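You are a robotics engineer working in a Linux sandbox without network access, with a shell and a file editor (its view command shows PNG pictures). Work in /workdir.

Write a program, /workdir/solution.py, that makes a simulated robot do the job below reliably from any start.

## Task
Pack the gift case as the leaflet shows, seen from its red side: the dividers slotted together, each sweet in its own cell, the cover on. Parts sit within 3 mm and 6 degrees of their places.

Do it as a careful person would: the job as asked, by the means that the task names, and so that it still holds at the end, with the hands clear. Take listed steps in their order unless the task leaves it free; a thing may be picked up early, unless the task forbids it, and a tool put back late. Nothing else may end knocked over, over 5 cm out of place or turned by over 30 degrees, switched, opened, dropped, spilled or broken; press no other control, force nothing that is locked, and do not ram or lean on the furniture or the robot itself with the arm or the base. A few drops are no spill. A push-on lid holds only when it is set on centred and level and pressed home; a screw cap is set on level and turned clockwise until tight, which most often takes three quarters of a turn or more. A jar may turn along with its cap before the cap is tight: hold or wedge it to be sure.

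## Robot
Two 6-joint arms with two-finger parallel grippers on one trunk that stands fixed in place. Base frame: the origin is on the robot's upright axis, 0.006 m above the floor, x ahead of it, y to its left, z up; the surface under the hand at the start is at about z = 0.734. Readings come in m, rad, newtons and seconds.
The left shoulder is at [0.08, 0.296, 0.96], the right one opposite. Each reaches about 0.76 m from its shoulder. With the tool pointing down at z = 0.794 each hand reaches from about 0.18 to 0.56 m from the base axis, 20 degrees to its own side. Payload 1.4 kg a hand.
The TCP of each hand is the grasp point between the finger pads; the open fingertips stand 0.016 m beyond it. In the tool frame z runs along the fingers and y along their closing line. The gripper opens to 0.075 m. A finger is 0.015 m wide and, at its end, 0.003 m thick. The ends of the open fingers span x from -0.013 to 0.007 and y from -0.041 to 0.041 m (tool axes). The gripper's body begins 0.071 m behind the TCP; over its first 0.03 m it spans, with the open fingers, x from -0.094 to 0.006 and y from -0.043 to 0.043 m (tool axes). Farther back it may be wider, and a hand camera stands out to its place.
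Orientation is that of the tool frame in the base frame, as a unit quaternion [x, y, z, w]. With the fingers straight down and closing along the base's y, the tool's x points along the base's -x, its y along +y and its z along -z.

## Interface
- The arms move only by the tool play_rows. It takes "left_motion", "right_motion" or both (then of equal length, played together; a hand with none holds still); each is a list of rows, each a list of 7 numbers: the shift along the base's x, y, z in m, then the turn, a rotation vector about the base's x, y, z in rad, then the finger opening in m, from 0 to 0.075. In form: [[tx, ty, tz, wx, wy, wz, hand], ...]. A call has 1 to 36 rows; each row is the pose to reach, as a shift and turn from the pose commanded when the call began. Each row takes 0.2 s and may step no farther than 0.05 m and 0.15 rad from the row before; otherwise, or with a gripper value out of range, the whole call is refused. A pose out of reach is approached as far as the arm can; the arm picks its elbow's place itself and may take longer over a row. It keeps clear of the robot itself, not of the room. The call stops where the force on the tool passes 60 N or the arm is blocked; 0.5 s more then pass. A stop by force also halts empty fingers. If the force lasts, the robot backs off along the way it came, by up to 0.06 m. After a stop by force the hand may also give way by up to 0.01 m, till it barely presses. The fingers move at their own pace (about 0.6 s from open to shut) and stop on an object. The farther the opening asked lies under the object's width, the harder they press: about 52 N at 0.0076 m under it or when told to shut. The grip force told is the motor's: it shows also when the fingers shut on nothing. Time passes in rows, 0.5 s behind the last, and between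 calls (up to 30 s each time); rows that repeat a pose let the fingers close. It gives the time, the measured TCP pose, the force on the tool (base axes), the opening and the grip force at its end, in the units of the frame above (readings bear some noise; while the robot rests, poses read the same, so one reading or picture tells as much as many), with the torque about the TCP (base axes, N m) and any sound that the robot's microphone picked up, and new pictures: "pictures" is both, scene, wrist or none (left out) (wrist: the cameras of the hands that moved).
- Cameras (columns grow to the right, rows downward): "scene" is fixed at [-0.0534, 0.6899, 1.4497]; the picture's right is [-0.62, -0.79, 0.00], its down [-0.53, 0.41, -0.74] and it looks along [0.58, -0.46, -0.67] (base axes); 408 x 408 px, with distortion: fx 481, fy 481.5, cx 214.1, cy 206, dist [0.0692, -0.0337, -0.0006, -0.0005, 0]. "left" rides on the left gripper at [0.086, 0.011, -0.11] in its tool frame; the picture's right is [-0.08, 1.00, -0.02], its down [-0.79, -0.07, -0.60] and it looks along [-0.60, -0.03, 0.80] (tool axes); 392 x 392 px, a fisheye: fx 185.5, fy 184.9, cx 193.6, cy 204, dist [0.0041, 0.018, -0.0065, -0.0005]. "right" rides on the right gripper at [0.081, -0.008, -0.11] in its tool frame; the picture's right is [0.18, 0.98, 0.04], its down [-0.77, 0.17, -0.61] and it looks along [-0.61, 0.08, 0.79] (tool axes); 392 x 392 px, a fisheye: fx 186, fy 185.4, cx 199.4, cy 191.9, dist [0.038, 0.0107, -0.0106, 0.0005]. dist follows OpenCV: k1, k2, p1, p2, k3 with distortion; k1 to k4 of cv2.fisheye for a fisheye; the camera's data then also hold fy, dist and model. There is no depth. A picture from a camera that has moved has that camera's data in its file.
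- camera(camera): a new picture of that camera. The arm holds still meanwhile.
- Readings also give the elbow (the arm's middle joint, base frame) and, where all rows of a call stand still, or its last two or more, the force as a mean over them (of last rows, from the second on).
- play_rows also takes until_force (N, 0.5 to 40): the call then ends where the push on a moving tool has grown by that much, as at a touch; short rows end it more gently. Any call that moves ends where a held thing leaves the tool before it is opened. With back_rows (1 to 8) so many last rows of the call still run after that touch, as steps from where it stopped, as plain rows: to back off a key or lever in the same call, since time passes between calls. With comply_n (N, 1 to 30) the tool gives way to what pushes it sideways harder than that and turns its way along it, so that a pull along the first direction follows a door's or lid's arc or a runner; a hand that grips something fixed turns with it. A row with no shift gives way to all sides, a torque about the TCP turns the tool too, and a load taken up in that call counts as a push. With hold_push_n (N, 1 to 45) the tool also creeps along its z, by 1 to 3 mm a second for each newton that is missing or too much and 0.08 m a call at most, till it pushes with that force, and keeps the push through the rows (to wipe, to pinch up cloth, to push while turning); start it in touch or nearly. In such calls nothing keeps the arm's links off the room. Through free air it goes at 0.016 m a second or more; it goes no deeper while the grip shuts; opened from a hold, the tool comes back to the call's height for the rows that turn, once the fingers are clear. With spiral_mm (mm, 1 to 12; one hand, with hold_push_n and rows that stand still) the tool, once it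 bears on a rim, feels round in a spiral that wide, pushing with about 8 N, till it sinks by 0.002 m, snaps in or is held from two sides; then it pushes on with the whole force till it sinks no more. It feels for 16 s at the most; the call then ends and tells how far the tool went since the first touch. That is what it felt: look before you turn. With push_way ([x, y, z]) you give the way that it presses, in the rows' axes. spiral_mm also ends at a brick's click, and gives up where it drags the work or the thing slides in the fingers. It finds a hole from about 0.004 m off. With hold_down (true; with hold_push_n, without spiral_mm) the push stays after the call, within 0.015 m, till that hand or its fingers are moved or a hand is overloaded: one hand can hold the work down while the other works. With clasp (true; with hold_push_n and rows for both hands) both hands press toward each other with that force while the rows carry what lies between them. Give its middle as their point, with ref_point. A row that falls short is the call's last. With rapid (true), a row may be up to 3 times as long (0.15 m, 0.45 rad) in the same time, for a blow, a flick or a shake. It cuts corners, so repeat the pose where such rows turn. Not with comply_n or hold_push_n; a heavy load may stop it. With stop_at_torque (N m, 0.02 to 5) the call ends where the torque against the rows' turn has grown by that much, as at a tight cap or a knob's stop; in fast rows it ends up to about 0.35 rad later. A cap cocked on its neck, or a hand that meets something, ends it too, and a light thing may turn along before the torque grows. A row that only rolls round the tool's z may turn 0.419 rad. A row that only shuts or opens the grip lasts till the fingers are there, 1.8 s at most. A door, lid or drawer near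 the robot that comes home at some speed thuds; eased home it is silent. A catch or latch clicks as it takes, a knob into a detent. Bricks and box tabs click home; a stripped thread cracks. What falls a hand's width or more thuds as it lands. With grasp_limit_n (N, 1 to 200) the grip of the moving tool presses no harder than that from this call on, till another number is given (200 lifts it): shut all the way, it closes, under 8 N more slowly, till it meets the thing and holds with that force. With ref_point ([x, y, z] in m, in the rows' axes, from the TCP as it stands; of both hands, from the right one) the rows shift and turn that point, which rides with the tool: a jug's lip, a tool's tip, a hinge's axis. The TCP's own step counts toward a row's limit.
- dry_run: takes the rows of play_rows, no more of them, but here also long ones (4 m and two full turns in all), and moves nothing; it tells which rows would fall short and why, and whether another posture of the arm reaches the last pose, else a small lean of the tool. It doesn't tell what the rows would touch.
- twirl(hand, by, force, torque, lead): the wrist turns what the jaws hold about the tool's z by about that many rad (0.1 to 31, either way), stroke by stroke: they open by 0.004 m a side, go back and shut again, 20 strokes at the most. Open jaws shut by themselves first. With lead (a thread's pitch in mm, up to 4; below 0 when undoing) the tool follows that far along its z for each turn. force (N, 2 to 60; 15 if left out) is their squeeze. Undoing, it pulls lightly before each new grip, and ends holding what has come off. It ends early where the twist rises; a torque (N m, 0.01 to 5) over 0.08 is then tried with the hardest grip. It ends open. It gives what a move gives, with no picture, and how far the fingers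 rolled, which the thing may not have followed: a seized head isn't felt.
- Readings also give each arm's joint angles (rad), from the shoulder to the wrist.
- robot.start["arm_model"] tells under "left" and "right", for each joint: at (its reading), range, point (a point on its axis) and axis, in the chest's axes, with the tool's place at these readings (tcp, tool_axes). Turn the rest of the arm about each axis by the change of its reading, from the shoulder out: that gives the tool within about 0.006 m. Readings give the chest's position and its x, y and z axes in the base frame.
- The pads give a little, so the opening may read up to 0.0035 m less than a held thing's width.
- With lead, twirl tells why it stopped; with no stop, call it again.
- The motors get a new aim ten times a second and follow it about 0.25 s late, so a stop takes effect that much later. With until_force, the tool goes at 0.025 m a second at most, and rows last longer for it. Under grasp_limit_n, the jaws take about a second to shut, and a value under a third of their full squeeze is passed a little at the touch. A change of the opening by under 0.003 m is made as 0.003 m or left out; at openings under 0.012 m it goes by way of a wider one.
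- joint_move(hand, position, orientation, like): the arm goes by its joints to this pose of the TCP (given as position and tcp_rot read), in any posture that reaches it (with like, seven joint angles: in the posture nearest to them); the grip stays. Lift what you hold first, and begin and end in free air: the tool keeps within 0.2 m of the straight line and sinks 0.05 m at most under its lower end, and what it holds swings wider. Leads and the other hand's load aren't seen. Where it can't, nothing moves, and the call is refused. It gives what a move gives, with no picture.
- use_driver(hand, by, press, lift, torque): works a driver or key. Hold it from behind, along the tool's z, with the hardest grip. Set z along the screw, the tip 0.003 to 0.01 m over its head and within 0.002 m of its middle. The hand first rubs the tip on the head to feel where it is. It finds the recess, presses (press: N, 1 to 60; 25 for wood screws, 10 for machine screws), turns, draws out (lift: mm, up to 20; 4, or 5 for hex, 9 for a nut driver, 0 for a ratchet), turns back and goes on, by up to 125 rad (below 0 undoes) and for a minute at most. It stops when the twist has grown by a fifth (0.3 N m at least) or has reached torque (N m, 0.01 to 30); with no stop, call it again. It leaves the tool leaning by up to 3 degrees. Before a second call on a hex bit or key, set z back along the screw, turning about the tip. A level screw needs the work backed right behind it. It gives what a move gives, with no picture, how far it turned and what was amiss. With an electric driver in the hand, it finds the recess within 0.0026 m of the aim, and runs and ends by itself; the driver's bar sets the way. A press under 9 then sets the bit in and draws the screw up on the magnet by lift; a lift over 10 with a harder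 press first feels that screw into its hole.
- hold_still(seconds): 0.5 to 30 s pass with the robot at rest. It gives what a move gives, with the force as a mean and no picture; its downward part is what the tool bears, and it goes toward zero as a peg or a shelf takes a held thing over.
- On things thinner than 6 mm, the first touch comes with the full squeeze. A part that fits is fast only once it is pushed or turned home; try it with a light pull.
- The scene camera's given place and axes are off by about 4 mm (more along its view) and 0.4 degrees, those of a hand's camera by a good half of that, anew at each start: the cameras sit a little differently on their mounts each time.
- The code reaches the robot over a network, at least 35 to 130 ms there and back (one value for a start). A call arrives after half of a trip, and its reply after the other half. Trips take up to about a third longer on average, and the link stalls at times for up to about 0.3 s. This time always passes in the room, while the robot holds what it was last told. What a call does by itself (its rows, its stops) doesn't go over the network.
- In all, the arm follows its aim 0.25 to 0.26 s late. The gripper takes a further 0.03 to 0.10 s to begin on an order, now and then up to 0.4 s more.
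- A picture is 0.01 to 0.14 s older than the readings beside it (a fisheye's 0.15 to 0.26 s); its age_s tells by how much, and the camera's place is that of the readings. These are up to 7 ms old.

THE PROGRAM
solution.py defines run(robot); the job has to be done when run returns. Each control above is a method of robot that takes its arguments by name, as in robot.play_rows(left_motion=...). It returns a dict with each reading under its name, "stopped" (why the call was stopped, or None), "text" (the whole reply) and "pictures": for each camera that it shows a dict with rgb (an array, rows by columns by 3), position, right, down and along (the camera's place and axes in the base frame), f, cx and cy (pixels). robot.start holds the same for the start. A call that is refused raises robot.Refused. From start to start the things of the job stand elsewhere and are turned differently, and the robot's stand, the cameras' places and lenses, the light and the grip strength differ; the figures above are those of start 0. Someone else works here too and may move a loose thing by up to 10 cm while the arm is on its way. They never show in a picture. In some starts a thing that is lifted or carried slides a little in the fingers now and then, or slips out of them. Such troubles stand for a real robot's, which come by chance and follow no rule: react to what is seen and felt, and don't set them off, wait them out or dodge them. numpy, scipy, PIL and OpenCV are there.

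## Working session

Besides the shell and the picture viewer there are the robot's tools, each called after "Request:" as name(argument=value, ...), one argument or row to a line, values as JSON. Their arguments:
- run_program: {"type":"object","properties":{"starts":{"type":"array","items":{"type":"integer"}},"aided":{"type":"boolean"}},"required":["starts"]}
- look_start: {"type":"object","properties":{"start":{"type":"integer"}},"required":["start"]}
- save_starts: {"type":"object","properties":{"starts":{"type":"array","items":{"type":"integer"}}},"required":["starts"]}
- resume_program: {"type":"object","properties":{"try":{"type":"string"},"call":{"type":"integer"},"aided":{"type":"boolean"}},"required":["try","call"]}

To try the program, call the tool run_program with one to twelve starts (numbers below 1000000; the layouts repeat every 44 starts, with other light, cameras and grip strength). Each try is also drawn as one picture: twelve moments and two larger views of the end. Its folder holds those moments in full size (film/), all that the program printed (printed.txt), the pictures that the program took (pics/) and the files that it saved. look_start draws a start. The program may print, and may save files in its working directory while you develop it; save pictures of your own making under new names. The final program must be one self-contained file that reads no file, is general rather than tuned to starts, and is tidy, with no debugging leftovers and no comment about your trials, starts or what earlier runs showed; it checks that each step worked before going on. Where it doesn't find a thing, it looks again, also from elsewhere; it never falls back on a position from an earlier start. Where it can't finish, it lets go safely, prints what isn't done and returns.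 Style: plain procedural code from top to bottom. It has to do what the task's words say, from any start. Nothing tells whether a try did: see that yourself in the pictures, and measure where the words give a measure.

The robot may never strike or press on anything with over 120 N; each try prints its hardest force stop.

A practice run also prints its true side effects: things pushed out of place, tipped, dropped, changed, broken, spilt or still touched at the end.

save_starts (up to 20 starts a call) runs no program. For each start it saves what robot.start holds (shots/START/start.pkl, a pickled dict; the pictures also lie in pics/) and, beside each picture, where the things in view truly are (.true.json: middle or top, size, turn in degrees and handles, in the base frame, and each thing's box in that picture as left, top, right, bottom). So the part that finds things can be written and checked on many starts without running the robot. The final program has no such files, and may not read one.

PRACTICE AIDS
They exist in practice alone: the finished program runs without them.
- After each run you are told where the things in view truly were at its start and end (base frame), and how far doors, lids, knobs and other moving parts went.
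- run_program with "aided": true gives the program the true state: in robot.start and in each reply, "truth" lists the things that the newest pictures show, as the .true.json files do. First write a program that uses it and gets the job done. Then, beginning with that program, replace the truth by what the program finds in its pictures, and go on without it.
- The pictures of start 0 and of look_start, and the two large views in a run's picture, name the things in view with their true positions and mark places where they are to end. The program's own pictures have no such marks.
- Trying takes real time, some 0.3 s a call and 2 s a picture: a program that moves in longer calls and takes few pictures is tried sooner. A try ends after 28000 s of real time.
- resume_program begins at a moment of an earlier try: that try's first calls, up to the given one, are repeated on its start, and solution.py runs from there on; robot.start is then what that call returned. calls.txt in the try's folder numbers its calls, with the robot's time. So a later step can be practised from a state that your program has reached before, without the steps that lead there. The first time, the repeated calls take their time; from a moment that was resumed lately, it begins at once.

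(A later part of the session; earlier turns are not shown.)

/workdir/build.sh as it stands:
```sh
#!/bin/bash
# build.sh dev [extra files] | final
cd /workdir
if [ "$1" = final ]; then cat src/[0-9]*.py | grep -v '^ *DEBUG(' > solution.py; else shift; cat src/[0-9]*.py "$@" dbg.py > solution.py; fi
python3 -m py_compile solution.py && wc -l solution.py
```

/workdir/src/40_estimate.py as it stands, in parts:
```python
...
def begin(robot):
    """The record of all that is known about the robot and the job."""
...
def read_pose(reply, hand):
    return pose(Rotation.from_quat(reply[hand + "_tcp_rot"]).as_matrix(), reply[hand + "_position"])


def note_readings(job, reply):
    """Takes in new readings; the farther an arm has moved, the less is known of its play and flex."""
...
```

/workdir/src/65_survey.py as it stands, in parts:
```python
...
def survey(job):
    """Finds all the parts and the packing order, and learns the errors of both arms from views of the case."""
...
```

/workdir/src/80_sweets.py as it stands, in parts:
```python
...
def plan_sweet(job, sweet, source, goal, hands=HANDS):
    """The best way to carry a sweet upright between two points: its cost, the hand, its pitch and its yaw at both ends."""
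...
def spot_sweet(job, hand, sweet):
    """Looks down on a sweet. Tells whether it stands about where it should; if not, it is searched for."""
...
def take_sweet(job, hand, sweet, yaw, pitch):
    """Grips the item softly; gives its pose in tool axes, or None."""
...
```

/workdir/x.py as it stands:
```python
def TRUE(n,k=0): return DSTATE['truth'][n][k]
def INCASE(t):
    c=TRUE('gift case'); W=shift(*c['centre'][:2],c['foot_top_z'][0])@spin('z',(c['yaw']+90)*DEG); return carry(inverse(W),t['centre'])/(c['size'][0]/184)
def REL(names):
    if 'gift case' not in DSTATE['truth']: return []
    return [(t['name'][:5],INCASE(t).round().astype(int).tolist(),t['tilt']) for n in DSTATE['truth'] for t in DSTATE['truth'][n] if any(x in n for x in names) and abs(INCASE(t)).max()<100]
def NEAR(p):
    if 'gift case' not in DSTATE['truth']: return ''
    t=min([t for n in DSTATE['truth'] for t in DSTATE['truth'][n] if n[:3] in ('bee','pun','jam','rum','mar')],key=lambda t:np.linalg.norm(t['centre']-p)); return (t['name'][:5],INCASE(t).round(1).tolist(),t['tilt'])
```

Request:
resume_program(
  try="022_start0",
  call=169,
  aided=true,
)

```text
start 0: the program ran to its end; ended at 419 s after 39 calls; force stops 0; side effects: sweet linzer broken; the hand isn't clear of sweet linzer; picture: runs/025_start0/film.png
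truly, at the start (base frame, m): green divider middle [0.441, -0.13, 0.749], turned -83.0 degrees; gold divider middle [0.499, -0.123, 0.749], turned -83.0 degrees; green divider middle [0.47, -0.126, 0.749], turned -83.0 degrees; gold divider middle [0.528, -0.119, 0.749], turned -83.0 degrees; beehive sweet middle [0.296, 0.398, 0.752], turned 42.0 degrees; punch cake middle [0.481, 0.285, 0.751], turned 52.0 degrees; jam biscuit middle [0.392, 0.391, 0.749], turned -2.0 degrees; rum ball middle [0.312, 0.263, 0.752], turned 33.0 degrees; marzipan dome middle [0.342, 0.325, 0.752], turned 34.0 degrees; punch cake middle [0.37, 0.273, 0.751], turned -133.0 degrees; jam biscuit middle [0.454, 0.346, 0.749], turned 59.0 degrees; rum ball middle [0.458, 0.414, 0.752], turned 134.0 degrees; beehive sweet middle [0.402, 0.335, 0.752], turned 142.0 degrees; clear cover middle [0.68, -0.239, 0.756], turned 86.0 degrees; sweets tray middle [0.389, 0.344, 0.738], turned -82.0 degrees; divider rack middle [0.484, -0.125, 0.74], turned -83.0 degrees
truly, at the end (base frame, m): green divider middle [0.571, 0.091, 0.748], turned -84.0 degrees; gold divider middle [0.542, 0.115, 0.748], turned 6.0 degrees; green divider middle [0.517, 0.085, 0.748], turned -84.0 degrees; gold divider middle [0.547, 0.061, 0.748], turned -174.0 degrees; beehive sweet middle [0.296, 0.398, 0.752], turned 42.0 degrees; punch cake middle [0.481, 0.285, 0.751], turned 52.0 degrees; jam biscuit middle [0.392, 0.391, 0.749], turned -2.0 degrees; rum ball middle [0.312, 0.263, 0.752], turned 33.0 degrees; marzipan dome middle [0.342, 0.325, 0.752], turned 34.0 degrees; punch cake middle [0.37, 0.273, 0.751], turned -133.0 degrees; jam biscuit middle [0.455, 0.346, 0.749], turned 59.0 degrees; rum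 ball middle [0.458, 0.414, 0.752], turned 134.0 degrees; beehive sweet middle [0.402, 0.335, 0.752], turned 142.0 degrees; clear cover middle [0.68, -0.239, 0.756], turned 86.0 degrees; sweets tray middle [0.389, 0.344, 0.738], turned -82.0 degrees; gift case middle [0.544, 0.089, 0.747], turned -84.0 degrees
35.5 35.5 0.1  | 34.9 34.6 0.0  | 34.4 34.6 0.1  | 33.8 33.6 1.6  | 33.3 32.6 8.5  | 32.7 33.0 2.7  | 32.2 33.0 4.0  | 31.6 31.7 0.2 X | 31.1 30.7 0.1  | 30.5 30.7 0.1  | 30.0 29.8 0.0  | 29.4 29.8 0.1  | 28.9 28.8 0.1  | 28.3 28.8 0.1  | 27.8 27.8 0.3  | 27.2 27.5 1.8  | 26.7 27.2 3.9  | 26.1 26.9 4.6  | 25.6 26.9 6.0  |
```

Request:
resume_program(
  try="022_start0",
  call=252,
  aided=true,
)

```text
start 0: the program ran to its end; ended at 537 s after 39 calls; force stops 0; side effects: the hand isn't clear of sweet linzer; picture: runs/026_start0/film.png
truly, at the start (base frame, m): green divider middle [0.441, -0.13, 0.749], turned -83.0 degrees; gold divider middle [0.499, -0.123, 0.749], turned -83.0 degrees; green divider middle [0.47, -0.126, 0.749], turned -83.0 degrees; gold divider middle [0.528, -0.119, 0.749], turned -83.0 degrees; beehive sweet middle [0.296, 0.398, 0.752], turned 42.0 degrees; punch cake middle [0.481, 0.285, 0.751], turned 52.0 degrees; jam biscuit middle [0.392, 0.391, 0.749], turned -2.0 degrees; rum ball middle [0.312, 0.263, 0.752], turned 33.0 degrees; marzipan dome middle [0.342, 0.325, 0.752], turned 34.0 degrees; punch cake middle [0.37, 0.273, 0.751], turned -133.0 degrees; jam biscuit middle [0.454, 0.346, 0.749], turned 59.0 degrees; rum ball middle [0.458, 0.414, 0.752], turned 134.0 degrees; beehive sweet middle [0.402, 0.335, 0.752], turned 142.0 degrees; clear cover middle [0.68, -0.239, 0.756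], turned 86.0 degrees; sweets tray middle [0.389, 0.344, 0.738], turned -82.0 degrees; divider rack middle [0.484, -0.125, 0.74], turned -83.0 degrees
truly, at the end (base frame, m): green divider middle [0.571, 0.092, 0.748], turned -84.0 degrees; gold divider middle [0.542, 0.115, 0.748], turned 7.0 degrees; green divider middle [0.517, 0.085, 0.748], turned -84.0 degrees; gold divider middle [0.547, 0.062, 0.748], turned -173.0 degrees; beehive sweet middle [0.296, 0.398, 0.752], turned 42.0 degrees; punch cake middle [0.598, 0.095, 0.752], turned 14.0 degrees; jam biscuit middle [0.392, 0.391, 0.749], turned -2.0 degrees; rum ball middle [0.312, 0.263, 0.752], turned 33.0 degrees; marzipan dome middle [0.342, 0.325, 0.752], turned 34.0 degrees; punch cake middle [0.37, 0.273, 0.751], turned -133.0 degrees; jam biscuit middle [0.604, 0.042, 0.75], turned 22.0 degrees; rum ball middle [0.458, 0.414, 0.752], turned 134.0 degrees; beehive sweet middle [0.402, 0.334, 0.752], turned 141.0 degrees; clear cover middle [0.68, -0.239, 0.756], turned 86.0 degrees; sweets tray middle [0.389, 0.344, 0.738], turned -82.0 degrees; gift case middle [0.544, 0.089, 0.747], turned -84.0 degrees
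36.0 35.8 0.0  | 35.5 34.9 0.1  | 34.9 34.9 0.0  | 34.4 33.9 0.0  | 33.8 33.9 0.0  | 33.3 33.0 0.4  | 32.7 33.3 0.3  | 32.2 33.0 3.4  | 31.6 32.6 5.0  | 31.1 32.6 9.4  | 30.5 32.6 10.6  | 30.0 32.3 14.9  | 29.4 32.3 20.2  | 28.9 32.3 19.8  | 28.3 32.0 26.0  | 27.8 32.0 30.5  | 27.2 32.0 32.5  | 26.7 32.0 32.1  | 26.1 32.0 38.7  |
```

Request:
resume_program(
  try="022_start0",
  call=200,
  aided=true,
)

```text
start 0: the program ran to its end; ended at 463 s after 39 calls; force stops 0; side effects: sweet punch broken; the hand isn't clear of sweet punch; picture: runs/027_start0/film.png
truly, at the start (base frame, m): green divider middle [0.441, -0.13, 0.749], turned -83.0 degrees; gold divider middle [0.499, -0.123, 0.749], turned -83.0 degrees; green divider middle [0.47, -0.126, 0.749], turned -83.0 degrees; gold divider middle [0.528, -0.119, 0.749], turned -83.0 degrees; beehive sweet middle [0.296, 0.398, 0.752], turned 42.0 degrees; punch cake middle [0.481, 0.285, 0.751], turned 52.0 degrees; jam biscuit middle [0.392, 0.391, 0.749], turned -2.0 degrees; rum ball middle [0.312, 0.263, 0.752], turned 33.0 degrees; marzipan dome middle [0.342, 0.325, 0.752], turned 34.0 degrees; punch cake middle [0.37, 0.273, 0.751], turned -133.0 degrees; jam biscuit middle [0.454, 0.346, 0.749], turned 59.0 degrees; rum ball middle [0.458, 0.414, 0.752], turned 134.0 degrees; beehive sweet middle [0.402, 0.335, 0.752], turned 142.0 degrees; clear cover middle [0.68, -0.239, 0.756], turned 86.0 degrees; sweets tray middle [0.389, 0.344, 0.738], turned -82.0 degrees; divider rack middle [0.484, -0.125, 0.74], turned -83.0 degrees
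truly, at the end (base frame, m): green divider middle [0.571, 0.092, 0.748], turned -84.0 degrees; gold divider middle [0.542, 0.115, 0.748], turned 7.0 degrees; green divider middle [0.517, 0.085, 0.748], turned -84.0 degrees; gold divider middle [0.547, 0.062, 0.748], turned -173.0 degrees; beehive sweet middle [0.296, 0.398, 0.752], turned 42.0 degrees; punch cake middle [0.481, 0.285, 0.751], turned 52.0 degrees; jam biscuit middle [0.392, 0.391, 0.749], turned -2.0 degrees; rum ball middle [0.312, 0.263, 0.752], turned 33.0 degrees; marzipan dome middle [0.342, 0.325, 0.752], turned 34.0 degrees; punch cake middle [0.37, 0.273, 0.751], turned -133.0 degrees; jam biscuit middle [0.604, 0.042, 0.75], turned 22.0 degrees; rum ball middle [0.458, 0.414, 0.752], turned 134.0 degrees; beehive sweet middle [0.402, 0.335, 0.752], turned 142.0 degrees; clear cover middle [0.68, -0.239, 0.756], turned 86.0 degrees; sweets tray middle [0.389, 0.344, 0.738], turned -82.0 degrees; gift case middle [0.544, 0.089, 0.747], turned -84.0 degrees
36.0 36.2 0.0  | 35.5 35.2 0.1  | 34.9 35.2 0.0  | 34.4 34.2 0.1  | 33.8 34.2 0.1  | 33.3 33.3 0.1  | 32.7 33.9 0.1  | 32.2 32.0 1.0 X | 31.6 30.1 1.3 X | 31.1 30.7 2.6 X | 30.5 30.7 0.1  | 30.0 29.8 0.1  | 29.4 30.4 0.0  | 28.9 27.2 1.8  | 28.3 28.2 0.4 X | 27.8 27.5 1.0 X | 27.2 24.6 2.9 X | 26.7 26.6 2.1 X | 26.1 26.2 1.7 X |
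```

Request:
resume_program(
  try="022_start20",
  call=336,
  aided=true,
)

```text
start 20: the program ran to its end; ended at 741 s after 37 calls; force stops 0; side effects: the hand isn't clear of sweet rum; picture: runs/028_start20/film.png
truly, at the start (base frame, m): green divider middle [0.353, -0.297, 0.745], turned -89.0 degrees; gold divider middle [0.409, -0.296, 0.745], turned -89.0 degrees; green divider middle [0.381, -0.296, 0.745], turned -89.0 degrees; gold divider middle [0.437, -0.295, 0.745], turned -89.0 degrees; beehive sweet middle [0.554, 0.279, 0.749], turned -80.0 degrees; punch cake middle [0.497, 0.173, 0.747], turned 172.0 degrees; jam biscuit middle [0.402, 0.307, 0.745], turned -15.0 degrees; rum ball middle [0.546, 0.204, 0.748], turned 143.0 degrees; marzipan dome middle [0.456, 0.315, 0.748], turned 38.0 degrees; punch cake middle [0.452, 0.236, 0.747], turned -47.0 degrees; jam biscuit middle [0.395, 0.198, 0.745], turned 105.0 degrees; rum ball middle [0.391, 0.246, 0.748], turned -149.0 degrees; beehive sweet middle [0.45, 0.165, 0.749], turned -13.0 degrees; clear cover middle [0.553, -0.323, 0.752], turned -92.0 degrees; gift case middle [0.466, -0.061, 0.743], turned -90.0 degrees; divider rack middle [0.395, -0.296, 0.736], turned -89.0 degrees
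truly, at the end (base frame, m): green divider middle [0.494, -0.063, 0.744], turned -89.0 degrees; gold divider middle [0.467, -0.036, 0.744], turned -180.0 degrees; green divider middle [0.441, -0.063, 0.744], turned -90.0 degrees; gold divider middle [0.468, -0.089, 0.744], turned -180.0 degrees; beehive sweet middle [0.519, -0.01, 0.749], turned -125.0 degrees; punch cake middle [0.518, -0.062, 0.748], turned 143.0 degrees; jam biscuit middle [0.402, 0.307, 0.745], turned -15.0 degrees; rum ball middle [0.546, 0.204, 0.748], turned 143.0 degrees; marzipan dome middle [0.467, -0.062, 0.748], turned -7.0 degrees; punch cake middle [0.468, -0.114, 0.748], turned -85.0 degrees; jam biscuit middle [0.52, -0.114, 0.746], turned 60.0 degrees; rum ball middle [0.462, 0.226, 0.748], turned -151.0 degrees; beehive sweet middle [0.45, 0.165, 0.749], turned -13.0 degrees; clear cover middle [0.553, -0.323, 0.752], turned -92.0 degrees; sweets tray middle [0.467, 0.241, 0.735], turned -99.0 degrees; gift case middle [0.467, -0.062, 0.743], turned -90.0 degrees
34.4 33.9 0.0  | 33.8 33.9 0.2  | 33.3 32.8 0.1  | 32.7 32.8 0.1  | 32.2 32.2 1.5  | 31.6 31.9 3.7  | 31.1 31.9 4.6  | 30.5 31.6 6.6  | 30.0 31.6 9.4  | 29.4 31.4 14.1  | 28.9 31.4 19.0  | 28.3 31.4 19.7  | 27.8 31.1 29.3  | 27.2 31.1 30.3  | 26.7 31.1 30.3  | 26.1 31.1 47.6  | 25.6 31.1 48.0  | 25.0 31.1 47.9  |
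```

```bash
cd /workdir && cat > solution.py <<'E'
import numpy as np
def run(robot):
    h=min(('left','right'),key=lambda h:robot.start[h+'_position'][2]); s=0.9571
    rng=np.random.default_rng(0); f=open('o.txt','w')
    def g(ws,**k):
        r=robot.play_rows(**{h+'_motion':[[0,0,0,0,0,0,w/1000] for w in ws]},**k); return round(r[h+'_grip_width']*1000/s,1),r[h+'_gripper_force'],'X' if r['stopped'] else ''
    for n in np.arange(35.5,27,-0.5):
        out=[]
        for k in range(10):
            w=n*s+rng.uniform(-.25,.25)
            g([w+15],grasp_limit_n=200) ; g([w+9],grasp_limit_n=200); out.append(g([w]*8,grasp_limit_n=1))
        print(n,' '.join(f'{a}:{b}{c}' for a,b,c in out),file=f,flush=True)
        if n<33 and max(o[1] for o in out[-5:])<0.3: break
    g([45*s])
E
```

```text
(no output)
```

Request:
resume_program(
  try="022_start0",
  call=169,
)

```text
start 0: the program ran to its end; ended at 680 s after 211 calls; force stops 0; side effects: sweet linzer broken; the hand isn't clear of sweet linzer; picture: runs/029_start0/film.png
truly, at the start (base frame, m): green divider middle [0.441, -0.13, 0.749], turned -83.0 degrees; gold divider middle [0.499, -0.123, 0.749], turned -83.0 degrees; green divider middle [0.47, -0.126, 0.749], turned -83.0 degrees; gold divider middle [0.528, -0.119, 0.749], turned -83.0 degrees; beehive sweet middle [0.296, 0.398, 0.752], turned 42.0 degrees; punch cake middle [0.481, 0.285, 0.751], turned 52.0 degrees; jam biscuit middle [0.392, 0.391, 0.749], turned -2.0 degrees; rum ball middle [0.312, 0.263, 0.752], turned 33.0 degrees; marzipan dome middle [0.342, 0.325, 0.752], turned 34.0 degrees; punch cake middle [0.37, 0.273, 0.751], turned -133.0 degrees; jam biscuit middle [0.454, 0.346, 0.749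], turned 59.0 degrees; rum ball middle [0.458, 0.414, 0.752], turned 134.0 degrees; beehive sweet middle [0.402, 0.335, 0.752], turned 142.0 degrees; clear cover middle [0.68, -0.239, 0.756], turned 86.0 degrees; sweets tray middle [0.389, 0.344, 0.738], turned -82.0 degrees; divider rack middle [0.484, -0.125, 0.74], turned -83.0 degrees
truly, at the end (base frame, m): green divider middle [0.571, 0.091, 0.748], turned -84.0 degrees; gold divider middle [0.542, 0.115, 0.748], turned 6.0 degrees; green divider middle [0.517, 0.085, 0.748], turned -84.0 degrees; gold divider middle [0.547, 0.061, 0.748], turned -174.0 degrees; beehive sweet middle [0.296, 0.398, 0.752], turned 42.0 degrees; punch cake middle [0.481, 0.285, 0.751], turned 52.0 degrees; jam biscuit middle [0.392, 0.391, 0.749], turned -2.0 degrees; rum ball middle [0.312, 0.263, 0.752], turned 33.0 degrees; marzipan dome middle [0.342, 0.325, 0.752], turned 34.0 degrees; punch cake middle [0.37, 0.273, 0.751], turned -133.0 degrees; jam biscuit middle [0.457, 0.346, 0.749], turned 52.0 degrees; rum ball middle [0.458, 0.414, 0.752], turned 134.0 degrees; beehive sweet middle [0.402, 0.335, 0.752], turned 142.0 degrees; clear cover middle [0.68, -0.239, 0.756], turned 86.0 degrees; sweets tray middle [0.389, 0.344, 0.738], turned -82.0 degrees; gift case middle [0.544, 0.089, 0.747], turned -84.0 degrees
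```

Request:
resume_program(
  try="022_start0",
  call=200,
)

```text
start 0: the program ran to its end; ended at 1000 s after 421 calls; force stops 0; side effects: sweet punch broken; the hand isn't clear of sweet punch; picture: runs/030_start0/film.png
truly, at the start (base frame, m): green divider middle [0.441, -0.13, 0.749], turned -83.0 degrees; gold divider middle [0.499, -0.123, 0.749], turned -83.0 degrees; green divider middle [0.47, -0.126, 0.749], turned -83.0 degrees; gold divider middle [0.528, -0.119, 0.749], turned -83.0 degrees; beehive sweet middle [0.296, 0.398, 0.752], turned 42.0 degrees; punch cake middle [0.481, 0.285, 0.751], turned 52.0 degrees; jam biscuit middle [0.392, 0.391, 0.749], turned -2.0 degrees; rum ball middle [0.312, 0.263, 0.752], turned 33.0 degrees; marzipan dome middle [0.342, 0.325, 0.752], turned 34.0 degrees; punch cake middle [0.37, 0.273, 0.751], turned -133.0 degrees; jam biscuit middle [0.454, 0.346, 0.749], turned 59.0 degrees; rum ball middle [0.458, 0.414, 0.752], turned 134.0 degrees; beehive sweet middle [0.402, 0.335, 0.752], turned 142.0 degrees; clear cover middle [0.68, -0.239, 0.756], turned 86.0 degrees; sweets tray middle [0.389, 0.344, 0.738], turned -82.0 degrees; divider rack middle [0.484, -0.125, 0.74], turned -83.0 degrees
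truly, at the end (base frame, m): green divider middle [0.571, 0.092, 0.748], turned -84.0 degrees; gold divider middle [0.542, 0.115, 0.748], turned 7.0 degrees; green divider middle [0.517, 0.085, 0.748], turned -84.0 degrees; gold divider middle [0.547, 0.062, 0.748], turned -173.0 degrees; beehive sweet middle [0.296, 0.398, 0.752], turned 42.0 degrees; punch cake middle [0.481, 0.285, 0.751], turned 51.0 degrees; jam biscuit middle [0.392, 0.391, 0.749], turned -2.0 degrees; rum ball middle [0.312, 0.263, 0.752], turned 33.0 degrees; marzipan dome middle [0.342, 0.325, 0.752], turned 34.0 degrees; punch cake middle [0.37, 0.273, 0.751], turned -133.0 degrees; jam biscuit middle [0.604, 0.042, 0.75], turned 22.0 degrees; rum ball middle [0.458, 0.414, 0.752], turned 134.0 degrees; beehive sweet middle [0.402, 0.335, 0.752], turned 142.0 degrees; clear cover middle [0.68, -0.239, 0.756], turned 86.0 degrees; sweets tray middle [0.389, 0.344, 0.738], turned -82.0 degrees; gift case middle [0.544, 0.089, 0.747], turned -84.0 degrees
```

Request:
resume_program(
  try="022_start0",
  call=313,
)

```text
start 0: the program ran to its end; ended at 886 s after 211 calls; force stops 0; side effects: sweet marzipan broken; the hand isn't clear of sweet marzipan; picture: runs/031_start0/film.png
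truly, at the start (base frame, m): green divider middle [0.441, -0.13, 0.749], turned -83.0 degrees; gold divider middle [0.499, -0.123, 0.749], turned -83.0 degrees; green divider middle [0.47, -0.126, 0.749], turned -83.0 degrees; gold divider middle [0.528, -0.119, 0.749], turned -83.0 degrees; beehive sweet middle [0.296, 0.398, 0.752], turned 42.0 degrees; punch cake middle [0.481, 0.285, 0.751], turned 52.0 degrees; jam biscuit middle [0.392, 0.391, 0.749], turned -2.0 degrees; rum ball middle [0.312, 0.263, 0.752], turned 33.0 degrees; marzipan dome middle [0.342, 0.325, 0.752], turned 34.0 degrees; punch cake middle [0.37, 0.273, 0.751], turned -133.0 degrees; jam biscuit middle [0.454, 0.346, 0.749], turned 59.0 degrees; rum ball middle [0.458, 0.414, 0.752], turned 134.0 degrees; beehive sweet middle [0.402, 0.335, 0.752], turned 142.0 degrees; clear cover middle [0.68, -0.239, 0.756], turned 86.0 degrees; sweets tray middle [0.389, 0.344, 0.738], turned -82.0 degrees; divider rack middle [0.484, -0.125, 0.74], turned -83.0 degrees
truly, at the end (base frame, m): green divider middle [0.571, 0.092, 0.748], turned -84.0 degrees; gold divider middle [0.541, 0.115, 0.748], turned 7.0 degrees; green divider middle [0.517, 0.085, 0.748], turned -84.0 degrees; gold divider middle [0.547, 0.062, 0.748], turned -173.0 degrees; beehive sweet middle [0.296, 0.398, 0.752], turned 42.0 degrees; punch cake middle [0.598, 0.095, 0.752], turned 14.0 degrees; jam biscuit middle [0.392, 0.391, 0.749], turned -2.0 degrees; rum ball middle [0.312, 0.263, 0.752], turned 33.0 degrees; marzipan dome middle [0.342, 0.325, 0.752], turned 35.0 degrees; punch cake middle [0.55, 0.036, 0.752], turned -163.0 degrees; jam biscuit middle [0.604, 0.042, 0.75], turned 22.0 degrees; rum ball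 middle [0.458, 0.414, 0.752], turned 134.0 degrees; beehive sweet middle [0.592, 0.148, 0.753], turned 97.0 degrees; clear cover middle [0.68, -0.239, 0.756], turned 86.0 degrees; sweets tray middle [0.389, 0.344, 0.738], turned -82.0 degrees; gift case middle [0.544, 0.089, 0.747], turned -84.0 degrees
```

```bash
cd /workdir && tail -n 20 runs/029*/o.txt runs/03[01]*/o.txt
```

```text
==> runs/029_start0/o.txt <==
35.5 36.2:0.1 34.5:3.2 35.7:0.0 35.7:0.0 35.7:0.0 35.7:0.2 34.8:2.3 35.1:0.6 35.1:0.6 34.8:2.2
35.0 35.1:0.9 34.5:3.0 35.4:0.0 34.8:2.1 34.5:3.1 34.8:2.1 35.1:0.7 35.1:0.4 35.4:0.4 35.4:0.4
34.5 34.8:2.5 35.1:1.2 34.5:3.0 34.8:1.6 35.1:0.9 34.5:2.8 34.8:2.2 35.1:1.1 35.1:0.4 34.8:3.0
34.0 34.1:6.8 34.5:2.5 34.5:4.7 34.8:2.0 34.1:7.1 34.1:6.0X 34.1:5.2 34.8:2.8 34.5:3.6 34.1:7.5
33.5 34.5:2.9 33.7:3.9X 34.1:2.5 33.7:3.8 34.1:2.0 34.5:1.3 34.1:3.3 33.7:4.2 34.1:2.6 33.7:3.7X
33.0 33.7:4.6 33.7:5.7 33.7:5.0 33.1:7.9 33.7:4.3 33.7:4.5 33.7:4.5 34.1:2.1 32.4:0.9X 32.4:0.0
32.5 32.4:0.1 32.4:0.1 32.4:0.0 31.4:0.1 32.4:0.1 31.4:0.1 31.4:0.2 31.4:0.1 32.4:0.0 32.4:0.0

==> runs/030_start0/o.txt <==
35.5 34.8:0.9 34.8:0.2 33.7:1.2 33.7:0.8 35.1:0.4 35.1:0.3 36.2:0.1 36.2:0.0 34.1:0.7 36.2:0.1
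35.0 35.1:0.6 34.1:0.0 35.4:0.2 34.1:0.3 34.5:0.1 34.5:0.5 35.4:0.2 35.4:0.7 34.5:0.0 33.4:0.5
34.5 34.5:0.6 33.7:0.1 34.8:0.5 34.8:0.1 34.8:0.5 31.1:2.3X 32.8:1.0 35.1:0.1 34.1:0.2 34.1:0.0
34.0 34.1:0.0X 33.4:0.4 33.4:0.8 34.5:0.3 34.5:0.3 30.7:2.4X 33.4:0.5 34.5:0.1 33.7:0.7 33.7:0.7X
33.5 33.7:0.7 33.7:0.7 33.1:1.1X 33.1:0.8X 33.1:0.1X 33.4:1.2X 33.4:0.7X 33.4:1.1X 33.4:1.0 33.7:0.5X
33.0 32.8:0.9X 32.8:0.2X 31.4:4.9X 32.8:0.3 31.8:0.3 32.8:0.2 32.8:0.7 32.8:0.3 32.8:0.1 32.8:0.0
32.5 32.8:0.0 32.8:0.2 32.8:0.1 32.8:0.0 32.8:0.4 32.8:0.8 32.8:0.1 31.8:0.1 32.8:0.1 32.8:0.1
32.0 31.8:1.0 31.8:0.5 31.8:0.5 30.7:0.8 32.1:0.4X 32.1:0.4X 32.1:0.4X 32.1:0.3 31.1:0.0 31.1:0.9
31.5 31.1:0.2 30.4:0.8 31.4:0.2X 31.4:0.3X 31.4:0.4X 30.7:0.6 31.8:0.7X 31.8:0.5X 30.7:0.4 32.1:0.2
31.0 31.1:1.1X 31.1:0.6X 31.1:0.6 31.1:0.3X 31.4:0.1X 31.4:0.4X 30.4:0.0X 30.7:0.4 30.7:0.5 30.7:0.5
30.5 30.7:0.1 29.8:0.0X 30.7:0.0 30.7:0.1 30.7:0.0 29.8:0.2 30.7:0.1 30.7:0.1 29.8:0.4 30.7:0.0
30.0 29.8:0.2 29.8:0.2 29.0:0.2 30.1:0.1 30.1:0.7 29.0:0.3 30.1:0.0 30.1:0.1 30.1:0.1 30.1:0.0
29.5 29.0:0.5X 29.5:0.2 29.5:0.1 29.5:0.3 29.5:0.2X 29.5:0.1X 29.5:0.1 29.5:0.4X 28.4:0.2 29.5:0.3
29.0 28.7:0.0X 28.7:0.1 28.7:0.1 28.7:0.1 28.7:0.3 28.7:0.1 28.7:0.2 28.7:0.0 28.7:0.1 28.7:0.2

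==> runs/031_start0/o.txt <==
35.5 35.7:0.6 35.7:0.3 34.8:0.9 34.1:1.4 34.5:1.2 35.4:0.4 35.4:0.8 35.7:0.1 35.7:0.3 35.7:0.5
35.0 34.8:0.7 34.1:1.4 34.5:1.0 34.5:1.1 34.8:0.7 34.8:0.7X 34.1:1.6 34.5:1.6 34.8:1.0 34.8:1.2
34.5 34.1:2.0X 34.5:1.5X 34.5:1.5X 34.8:1.3 34.8:0.8 35.1:0.1 34.1:1.8 34.5:1.6 34.5:0.7X 34.1:1.5
34.0 34.1:1.9X 34.5:1.0 33.1:2.8X 34.5:1.4 33.7:2.2X 34.1:1.8X 33.4:2.2 34.8:0.7 34.8:0.3 33.4:2.6
33.5 33.7:0.6X 33.7:0.1 33.7:0.1 33.7:0.1 33.7:0.1 32.8:0.1 32.8:0.1 32.8:0.0 33.7:0.0 33.7:0.1
33.0 32.8:0.1 32.8:0.0 32.8:0.1 32.8:0.1 32.8:0.1 32.8:0.0 32.8:0.1 32.8:0.0 32.8:0.1 32.8:0.0
32.5 31.4:0.0 32.8:0.1 32.4:0.1 32.4:0.1 31.4:0.0 32.4:0.1 32.4:0.0 31.4:0.0 31.4:0.1 32.4:0.1
```

```bash
cd /workdir && cat > solution.py <<'E'
import numpy as np
def run(robot):
    h=min(('left','right'),key=lambda h:robot.start[h+'_position'][2]); s=0.9571
    rng=np.random.default_rng(0); f=open('o.txt','w')
    def g(ws,**k):
        r=robot.play_rows(**{h+'_motion':[[0,0,0,0,0,0,w/1000] for w in ws]},**k); return round(r[h+'_grip_width']*1000/s,1),r[h+'_gripper_force'],'X' if r['stopped'] else ''
    for k in range(100):
        w=rng.uniform(42,45); o=g([w]*2); a,b,c=g([0]*8,grasp_limit_n=1)
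        print(f'{w:.1f}>{a}:{b}{c}',end=' ',file=f,flush=True)
        if a<27: break
    g([45*s])
E
```

```text
(no output)
```

Request:
resume_program(
  try="022_start0",
  call=169,
)

```text
start 0: the program ran to its end; ended at 798 s after 201 calls; force stops 0; side effects: sweet linzer broken; the hand isn't clear of sweet linzer; picture: runs/032_start0/film.png
truly, at the start (base frame, m): green divider middle [0.441, -0.13, 0.749], turned -83.0 degrees; gold divider middle [0.499, -0.123, 0.749], turned -83.0 degrees; green divider middle [0.47, -0.126, 0.749], turned -83.0 degrees; gold divider middle [0.528, -0.119, 0.749], turned -83.0 degrees; beehive sweet middle [0.296, 0.398, 0.752], turned 42.0 degrees; punch cake middle [0.481, 0.285, 0.751], turned 52.0 degrees; jam biscuit middle [0.392, 0.391, 0.749], turned -2.0 degrees; rum ball middle [0.312, 0.263, 0.752], turned 33.0 degrees; marzipan dome middle [0.342, 0.325, 0.752], turned 34.0 degrees; punch cake middle [0.37, 0.273, 0.751], turned -133.0 degrees; jam biscuit middle [0.454, 0.346, 0.749], turned 59.0 degrees; rum ball middle [0.458, 0.414, 0.752], turned 134.0 degrees; beehive sweet middle [0.402, 0.335, 0.752], turned 142.0 degrees; clear cover middle [0.68, -0.239, 0.756], turned 86.0 degrees; sweets tray middle [0.389, 0.344, 0.738], turned -82.0 degrees; divider rack middle [0.484, -0.125, 0.74], turned -83.0 degrees
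truly, at the end (base frame, m): green divider middle [0.571, 0.091, 0.748], turned -84.0 degrees; gold divider middle [0.542, 0.115, 0.748], turned 6.0 degrees; green divider middle [0.517, 0.085, 0.748], turned -84.0 degrees; gold divider middle [0.547, 0.061, 0.748], turned -174.0 degrees; beehive sweet middle [0.296, 0.398, 0.752], turned 42.0 degrees; punch cake middle [0.481, 0.285, 0.751], turned 52.0 degrees; jam biscuit middle [0.392, 0.391, 0.749], turned -2.0 degrees; rum ball middle [0.312, 0.263, 0.752], turned 33.0 degrees; marzipan dome middle [0.342, 0.325, 0.752], turned 34.0 degrees; punch cake middle [0.37, 0.273, 0.751], turned -133.0 degrees; jam biscuit middle [0.455, 0.345, 0.749], turned 57.0 degrees; rum ball middle [0.458, 0.414, 0.752], turned 134.0 degrees; beehive sweet middle [0.402, 0.335, 0.752], turned 142.0 degrees; clear cover middle [0.68, -0.239, 0.756], turned 86.0 degrees; sweets tray middle [0.389, 0.344, 0.738], turned -82.0 degrees; gift case middle [0.544, 0.089, 0.747], turned -84.0 degrees
```

Request:
resume_program(
  try="022_start0",
  call=200,
)

```text
start 0: the program ran to its end; ended at 437 s after 9 calls; force stops 0; side effects: sweet punch broken; the hand isn't clear of sweet punch; picture: runs/033_start0/film.png
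truly, at the start (base frame, m): green divider middle [0.441, -0.13, 0.749], turned -83.0 degrees; gold divider middle [0.499, -0.123, 0.749], turned -83.0 degrees; green divider middle [0.47, -0.126, 0.749], turned -83.0 degrees; gold divider middle [0.528, -0.119, 0.749], turned -83.0 degrees; beehive sweet middle [0.296, 0.398, 0.752], turned 42.0 degrees; punch cake middle [0.481, 0.285, 0.751], turned 52.0 degrees; jam biscuit middle [0.392, 0.391, 0.749], turned -2.0 degrees; rum ball middle [0.312, 0.263, 0.752], turned 33.0 degrees; marzipan dome middle [0.342, 0.325, 0.752], turned 34.0 degrees; punch cake middle [0.37, 0.273, 0.751], turned -133.0 degrees; jam biscuit middle [0.454, 0.346, 0.749], turned 59.0 degrees; rum ball middle [0.458, 0.414, 0.752], turned 134.0 degrees; beehive sweet middle [0.402, 0.335, 0.752], turned 142.0 degrees; clear cover middle [0.68, -0.239, 0.756], turned 86.0 degrees; sweets tray middle [0.389, 0.344, 0.738], turned -82.0 degrees; divider rack middle [0.484, -0.125, 0.74], turned -83.0 degrees
truly, at the end (base frame, m): green divider middle [0.571, 0.092, 0.748], turned -84.0 degrees; gold divider middle [0.542, 0.115, 0.748], turned 7.0 degrees; green divider middle [0.517, 0.085, 0.748], turned -84.0 degrees; gold divider middle [0.547, 0.062, 0.748], turned -173.0 degrees; beehive sweet middle [0.296, 0.398, 0.752], turned 42.0 degrees; punch cake middle [0.482, 0.285, 0.751], turned 52.0 degrees; jam biscuit middle [0.392, 0.391, 0.749], turned -2.0 degrees; rum ball middle [0.312, 0.263, 0.752], turned 33.0 degrees; marzipan dome middle [0.342, 0.325, 0.752], turned 34.0 degrees; punch cake middle [0.37, 0.273, 0.751], turned -133.0 degrees; jam biscuit middle [0.604, 0.042, 0.75], turned 22.0 degrees; rum ball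 middle [0.458, 0.414, 0.752], turned 134.0 degrees; beehive sweet middle [0.402, 0.335, 0.752], turned 142.0 degrees; clear cover middle [0.68, -0.239, 0.756], turned 86.0 degrees; sweets tray middle [0.389, 0.344, 0.738], turned -82.0 degrees; gift case middle [0.544, 0.089, 0.747], turned -84.0 degrees
```

Request:
resume_program(
  try="022_start0",
  call=313,
)

```text
start 0: the program ran to its end; ended at 609 s after 11 calls; force stops 0; side effects: sweet marzipan broken; the hand isn't clear of sweet marzipan; picture: runs/034_start0/film.png
truly, at the start (base frame, m): green divider middle [0.441, -0.13, 0.749], turned -83.0 degrees; gold divider middle [0.499, -0.123, 0.749], turned -83.0 degrees; green divider middle [0.47, -0.126, 0.749], turned -83.0 degrees; gold divider middle [0.528, -0.119, 0.749], turned -83.0 degrees; beehive sweet middle [0.296, 0.398, 0.752], turned 42.0 degrees; punch cake middle [0.481, 0.285, 0.751], turned 52.0 degrees; jam biscuit middle [0.392, 0.391, 0.749], turned -2.0 degrees; rum ball middle [0.312, 0.263, 0.752], turned 33.0 degrees; marzipan dome middle [0.342, 0.325, 0.752], turned 34.0 degrees; punch cake middle [0.37, 0.273, 0.751], turned -133.0 degrees; jam biscuit middle [0.454, 0.346, 0.749], turned 59.0 degrees; rum ball middle [0.458, 0.414, 0.752], turned 134.0 degrees; beehive sweet middle [0.402, 0.335, 0.752], turned 142.0 degrees; clear cover middle [0.68, -0.239, 0.756], turned 86.0 degrees; sweets tray middle [0.389, 0.344, 0.738], turned -82.0 degrees; divider rack middle [0.484, -0.125, 0.74], turned -83.0 degrees
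truly, at the end (base frame, m): green divider middle [0.571, 0.092, 0.748], turned -84.0 degrees; gold divider middle [0.541, 0.115, 0.748], turned 7.0 degrees; green divider middle [0.517, 0.085, 0.748], turned -84.0 degrees; gold divider middle [0.547, 0.062, 0.748], turned -173.0 degrees; beehive sweet middle [0.296, 0.398, 0.752], turned 42.0 degrees; punch cake middle [0.598, 0.095, 0.752], turned 14.0 degrees; jam biscuit middle [0.392, 0.391, 0.749], turned -2.0 degrees; rum ball middle [0.312, 0.263, 0.752], turned 33.0 degrees; marzipan dome middle [0.343, 0.325, 0.752], turned 34.0 degrees; punch cake middle [0.55, 0.036, 0.752], turned -163.0 degrees; jam biscuit middle [0.604, 0.042, 0.75], turned 22.0 degrees; rum ball middle [0.458, 0.414, 0.752], turned 134.0 degrees; beehive sweet middle [0.592, 0.148, 0.753], turned 97.0 degrees; clear cover middle [0.68, -0.239, 0.756], turned 86.0 degrees; sweets tray middle [0.389, 0.344, 0.738], turned -82.0 degrees; gift case middle [0.544, 0.089, 0.747], turned -84.0 degrees
```

```bash
cd /workdir && tail -n 20 runs/03[234]*/o.txt
```

```text
==> runs/032_start0/o.txt <==
43.9>35.1:1.3 42.8>35.4:0.5 42.1>34.1:4.9 42.0>34.8:1.9 44.4>34.5:4.1 44.7>34.8:2.4 43.8>33.4:4.4 44.2>33.7:2.5 43.6>33.4:3.8 44.8>32.8:3.9 44.4>31.4:5.5 42.0>32.1:2.3 44.6>31.4:5.5 42.1>31.8:3.0 44.2>31.8:3.8 42.5>32.1:2.1 44.6>31.8:3.7 43.6>32.1:1.6 42.9>32.4:0.7 43.3>31.1:5.2 42.1>31.4:2.9 42.4>31.8:1.2 44.0>31.4:3.3 43.9>31.1:4.2 43.8>31.1:4.8 43.2>31.8:2.0 45.0>31.8:1.1 44.9>31.4:3.0 44.1>31.1:4.6 44.0>31.1:5.0 44.1>31.1:5.1 43.2>31.8:1.9 42.4>31.8:1.0 44.2>31.4:3.1 43.6>30.7:4.8 42.9>30.7:4.8 43.5>30.7:5.5 44.7>31.1:2.2 44.8>31.4:1.3 43.1>30.7:5.3 43.7>30.7:5.0 43.0>30.7:4.8 43.8>30.7:5.2 43.0>30.7:5.5 43.2>30.4:5.3 44.7>31.1:2.6 42.7>31.4:1.4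 43.9>30.7:3.1 42.3>30.4:5.8 44.5>30.7:2.5 44.4>30.7:3.9 42.7>30.4:5.6 44.6>30.7:2.6 42.2>30.4:5.3 43.0>30.1:5.2 42.5>30.1:5.4 43.4>30.1:5.2 44.4>30.1:4.7 42.7>30.1:5.1 42.2>29.8:5.2 43.2>30.4:2.8 42.6>30.1:3.7 42.3>29.8:4.9 43.7>30.4:2.8 42.9>30.1:4.8 44.0>30.1:4.3 42.6>29.8:5.8 44.8>30.4:2.2 43.1>30.1:3.8 42.3>29.8:5.6 43.9>30.4:2.1 44.8>29.8:5.3 43.3>30.4:2.2 44.9>29.8:4.7 43.5>30.4:3.0 43.3>30.1:3.6 43.9>29.8:4.5 45.0>29.8:5.3 44.8>30.4:2.3 43.4>29.8:5.2 44.3>29.8:4.9 43.5>30.1:2.3 43.6>30.4:1.4 44.4>30.7:1.2 43.2>30.1:3.1 44.2>30.1:4.1 44.1>29.8:4.7 44.8>30.4:2.2 42.3>29.8:4.6 44.2>29.5:5.2 44.8>30.1:2.7 44.9>29.5:4.7 42.0>29.8:5.2 44.6>30.1:2.5 44.9>29.8:5.3 44.9>29.8:5.3 42.4>29.8:4.9 44.9>29.8:4.7 44.7>29.8:4.9 44.5>30.1:2.7 
==> runs/033_start0/o.txt <==
43.9>29.8:2.2 42.8>31.1:1.1 42.1>29.5:2.3 42.0>21.4:12.0 
==> runs/034_start0/o.txt <==
43.9>34.8:0.4 42.8>35.1:0.6 42.1>31.1:3.9 42.0>31.8:3.5 44.4>26.7:13.2 
```

```bash
cd /workdir && cat > x2.py <<'E'
F=open('o.txt','w'); CUR={}
def seize(job,h,*a):
    robot=job['robot']; s=mm(job)*1000; rng=np.random.default_rng(0); mode=CUR['mode']
    rd=lambda r:(round(r[h+'_grip_width']*1000/s,1),r[h+'_gripper_force'],'X' if r['stopped'] else '')
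    def g(ws,**k): return rd(robot.play_rows(**{h+'_motion':[[0,0,0,0,0,0,w/1000] for w in ws]},**k))
    print('KIND',CUR,round(s,3),file=F)
    for n in np.arange(35,28,-0.75):
        out=[]
        for k in range(5):
            w=n*s+rng.uniform(-.35,.35)
            if mode=='pos':
                g([w+6],grasp_limit_n=200); g([w+3]); a=g([w])
            elif mode=='one':
                g([w+6],grasp_limit_n=200); g([w+3]); a=g([w],grasp_limit_n=1)
            else:
                g([w+9],grasp_limit_n=200); a=g([w],grasp_limit_n=7)
            b=rd(robot.hold_still(seconds=1)); out.append((a,b))
        print(n,' '.join(f'{a[0]}:{a[1]}{a[2]}'+(f'/{b[0]}:' if b[0]!=a[0] else '/')+f'{b[1]}' for a,b in out),file=F,flush=True)
        if n<34 and max(o[1][1] for o in out[-3:])<0.35: break
    r=robot.play_rows(**{h+'_motion':[[0,0,0,0,0,0,.045]]+[[0,0,.01*k,0,0,0,.045] for k in range(1,6)]}); note_readings(job,r); job[h].update(aim=read_pose(r,h),synced=False)
    return False
def run(robot):
    job=begin(robot); survey(job); k=int(robot.start['left_position'][0]*1e4)
    for sweet in sorted(job['sweets'],key=lambda s:s['kind']):
        if sweet['kind'] in (11,12,14):
            k+=1; CUR.update(kind=sweet['kind'],mode=['pos','one','seven'][k%3])
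            hand=plan_sweet(job,sweet,sweet['point'],sweet['point'])[1]
            for _ in range(3):
                if spot_sweet(job,hand,sweet):
                    _,_,pitch,yaw,_=plan_sweet(job,sweet,sweet['point'],sweet['point'],[hand]); take_sweet(job,hand,sweet,yaw,pitch); break
E
./build.sh dev x.py x2.py
```

```text
1786 solution.py
```

Request:
run_program(
  starts=[20,9,36],
  aided=true,
)

```text
start 20: the program ran to its end; ended at 779 s after 589 calls; force stops 0; side effects: sweet punch broken; sweet linzer broken; sweet marzipan broken; sweet linzer broken; picture: runs/035_start20/film.png
truly, at the start (base frame, m): green divider middle [0.353, -0.297, 0.745], turned -89.0 degrees; gold divider middle [0.409, -0.296, 0.745], turned -89.0 degrees; green divider middle [0.381, -0.296, 0.745], turned -89.0 degrees; gold divider middle [0.437, -0.295, 0.745], turned -89.0 degrees; beehive sweet middle [0.554, 0.279, 0.749], turned -80.0 degrees; punch cake middle [0.497, 0.173, 0.747], turned 172.0 degrees; jam biscuit middle [0.402, 0.307, 0.745], turned -15.0 degrees; rum ball middle [0.546, 0.204, 0.748], turned 143.0 degrees; marzipan dome middle [0.456, 0.315, 0.748], turned 38.0 degrees; punch cake middle [0.452, 0.236, 0.747], turned -47.0 degrees; jam biscuit middle [0.395, 0.198, 0.745], turned 105.0 degrees; rum ball middle [0.391, 0.246, 0.748], turned -149.0 degrees; beehive sweet middle [0.45, 0.165, 0.749], turned -13.0 degrees; clear cover middle [0.553, -0.323, 0.752], turned -92.0 degrees; gift case middle [0.466, -0.061, 0.743], turned -90.0 degrees; divider rack middle [0.395, -0.296, 0.736], turned -89.0 degrees
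truly, at the end (base frame, m): green divider middle [0.353, -0.297, 0.745], turned -89.0 degrees; gold divider middle [0.409, -0.296, 0.745], turned -89.0 degrees; green divider middle [0.381, -0.296, 0.745], turned -89.0 degrees; gold divider middle [0.437, -0.295, 0.745], turned -89.0 degrees; beehive sweet middle [0.554, 0.279, 0.749], turned -80.0 degrees; punch cake middle [0.498, 0.173, 0.747], turned 173.0 degrees; jam biscuit middle [0.402, 0.308, 0.745], turned -14.0 degrees; rum ball middle [0.546, 0.204, 0.748], turned 143.0 degrees; marzipan dome middle [0.457, 0.316, 0.748], turned 39.0 degrees; punch cake middle [0.453, 0.238, 0.747], turned -48.0 degrees; jam biscuit middle [0.395, 0.2, 0.745], turned 106.0 degrees; rum ball middle [0.391, 0.246, 0.748], turned -149.0 degrees; beehive sweet middle [0.45, 0.165, 0.749], turned -13.0 degrees; clear cover middle [0.553, -0.323, 0.752], turned -92.0 degrees; sweets tray middle [0.467, 0.241, 0.735], turned -99.0 degrees; divider rack middle [0.395, -0.296, 0.736], turned -89.0 degrees

start 9: the program ran to its end; ended at 1081 s after 892 calls; force stops 0; side effects: sweet punch broken; sweet linzer broken; sweet marzipan broken; sweet punch broken; sweet linzer broken; picture: runs/035_start9/film.png
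truly, at the start (base frame, m): green divider middle [0.373, -0.323, 0.757], turned -111.0 degrees; gold divider middle [0.432, -0.345, 0.757], turned -111.0 degrees; green divider middle [0.402, -0.334, 0.757], turned -111.0 degrees; gold divider middle [0.461, -0.356, 0.757], turned -111.0 degrees; beehive sweet middle [0.504, 0.214, 0.76], turned 63.0 degrees; punch cake middle [0.496, 0.101, 0.758], turned 113.0 degrees; jam biscuit middle [0.453, 0.244, 0.756], turned -49.0 degrees; rum ball middle [0.536, 0.143, 0.76], turned -63.0 degrees; marzipan dome middle [0.44, 0.089, 0.759], turned 70.0 degrees; punch cake middle [0.459, 0.164, 0.758], turned 36.0 degrees; jam biscuit middle [0.376, 0.141, 0.756], turned -45.0 degrees; rum ball middle [0.42, 0.197, 0.76], turned -111.0 degrees; beehive sweet middle [0.566, 0.202, 0.76], turned -168.0 degrees; clear cover middle [0.616, -0.388, 0.765], turned -100.0 degrees; gift case middle [0.538, -0.111, 0.755], turned -93.0 degrees; divider rack middle [0.417, -0.34, 0.747], turned -111.0 degrees
truly, at the end (base frame, m): green divider middle [0.373, -0.323, 0.757], turned -111.0 degrees; gold divider middle [0.432, -0.345, 0.757], turned -111.0 degrees; green divider middle [0.402, -0.334, 0.757], turned -111.0 degrees; gold divider middle [0.461, -0.356, 0.757], turned -111.0 degrees; beehive sweet middle [0.504, 0.214, 0.76], turned 63.0 degrees; punch cake middle [0.497, 0.101, 0.758], turned 110.0 degrees; jam biscuit middle [0.453, 0.244, 0.756], turned -49.0 degrees; rum ball middle [0.536, 0.143, 0.76], turned -63.0 degrees; marzipan dome middle [0.441, 0.09, 0.759], turned 73.0 degrees; punch cake middle [0.461, 0.164, 0.758], turned 28.0 degrees; jam biscuit middle [0.378, 0.141, 0.756], turned -40.0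 degrees; rum ball middle [0.42, 0.197, 0.76], turned -111.0 degrees; beehive sweet middle [0.566, 0.202, 0.76], turned -168.0 degrees; clear cover middle [0.616, -0.388, 0.765], turned -100.0 degrees; sweets tray middle [0.472, 0.164, 0.744], turned -114.0 degrees; gift case middle [0.538, -0.111, 0.755], turned -93.0 degrees

start 36: the program ran to its end; ended at 1247 s after 1009 calls; force stops 0; side effects: sweet punch broken; sweet linzer broken; sweet marzipan broken; sweet punch broken; picture: runs/035_start36/film.png
truly, at the start (base frame, m): green divider middle [0.414, -0.208, 0.752], turned -93.0 degrees; gold divider middle [0.472, -0.212, 0.752], turned -93.0 degrees; green divider middle [0.443, -0.21, 0.752], turned -93.0 degrees; gold divider middle [0.501, -0.213, 0.752], turned -93.0 degrees; beehive sweet middle [0.532, 0.439, 0.755], turned 33.0 degrees; punch cake middle [0.64, 0.411, 0.753], turned -130.0 degrees; jam biscuit middle [0.471, 0.44, 0.751], turned 179.0 degrees; rum ball middle [0.636, 0.33, 0.754], turned 112.0 degrees; marzipan dome middle [0.454, 0.296, 0.754], turned -180.0 degrees; punch cake middle [0.559, 0.256, 0.753], turned -107.0 degrees; jam biscuit middle [0.458, 0.362, 0.751], turned -166.0 degrees; rum ball middle [0.615, 0.247, 0.754], turned -63.0 degrees; beehive sweet middle [0.547, 0.334, 0.755], turned 171.0 degrees; clear cover middle [0.653, -0.279, 0.759], turned -76.0 degrees; divider rack middle [0.457, -0.211, 0.742], turned -93.0 degrees; gift case middle [0.598, 0.049, 0.749], turned -94.0 degrees
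truly, at the end (base frame, m): green divider middle [0.414, -0.208, 0.752], turned -93.0 degrees; gold divider middle [0.472, -0.212, 0.752], turned -93.0 degrees; green divider middle [0.443, -0.21, 0.752], turned -93.0 degrees; gold divider middle [0.501, -0.213, 0.752], turned -93.0 degrees; beehive sweet middle [0.532, 0.439, 0.755], turned 33.0 degrees; punch cake middle [0.641, 0.412, 0.753], turned -124.0 degrees; jam biscuit middle [0.471, 0.441, 0.751], turned 176.0 degrees; rum ball middle [0.636, 0.33, 0.754], turned 112.0 degrees; marzipan dome middle [0.454, 0.296, 0.754], turned -177.0 degrees; punch cake middle [0.56, 0.256, 0.753], turned -113.0 degrees; jam biscuit middle [0.459, 0.362, 0.751], turned -163.0 degrees; rum ball middle [0.615, 0.247, 0.754], turned -63.0 degrees; beehive sweet middle [0.547, 0.334, 0.755], turned 171.0 degrees; clear cover middle [0.653, -0.279, 0.759], turned -76.0 degrees; sweets tray middle [0.547, 0.345, 0.74], turned -92.0 degrees; gift case middle [0.598, 0.049, 0.749], turned -94.0 degrees
```

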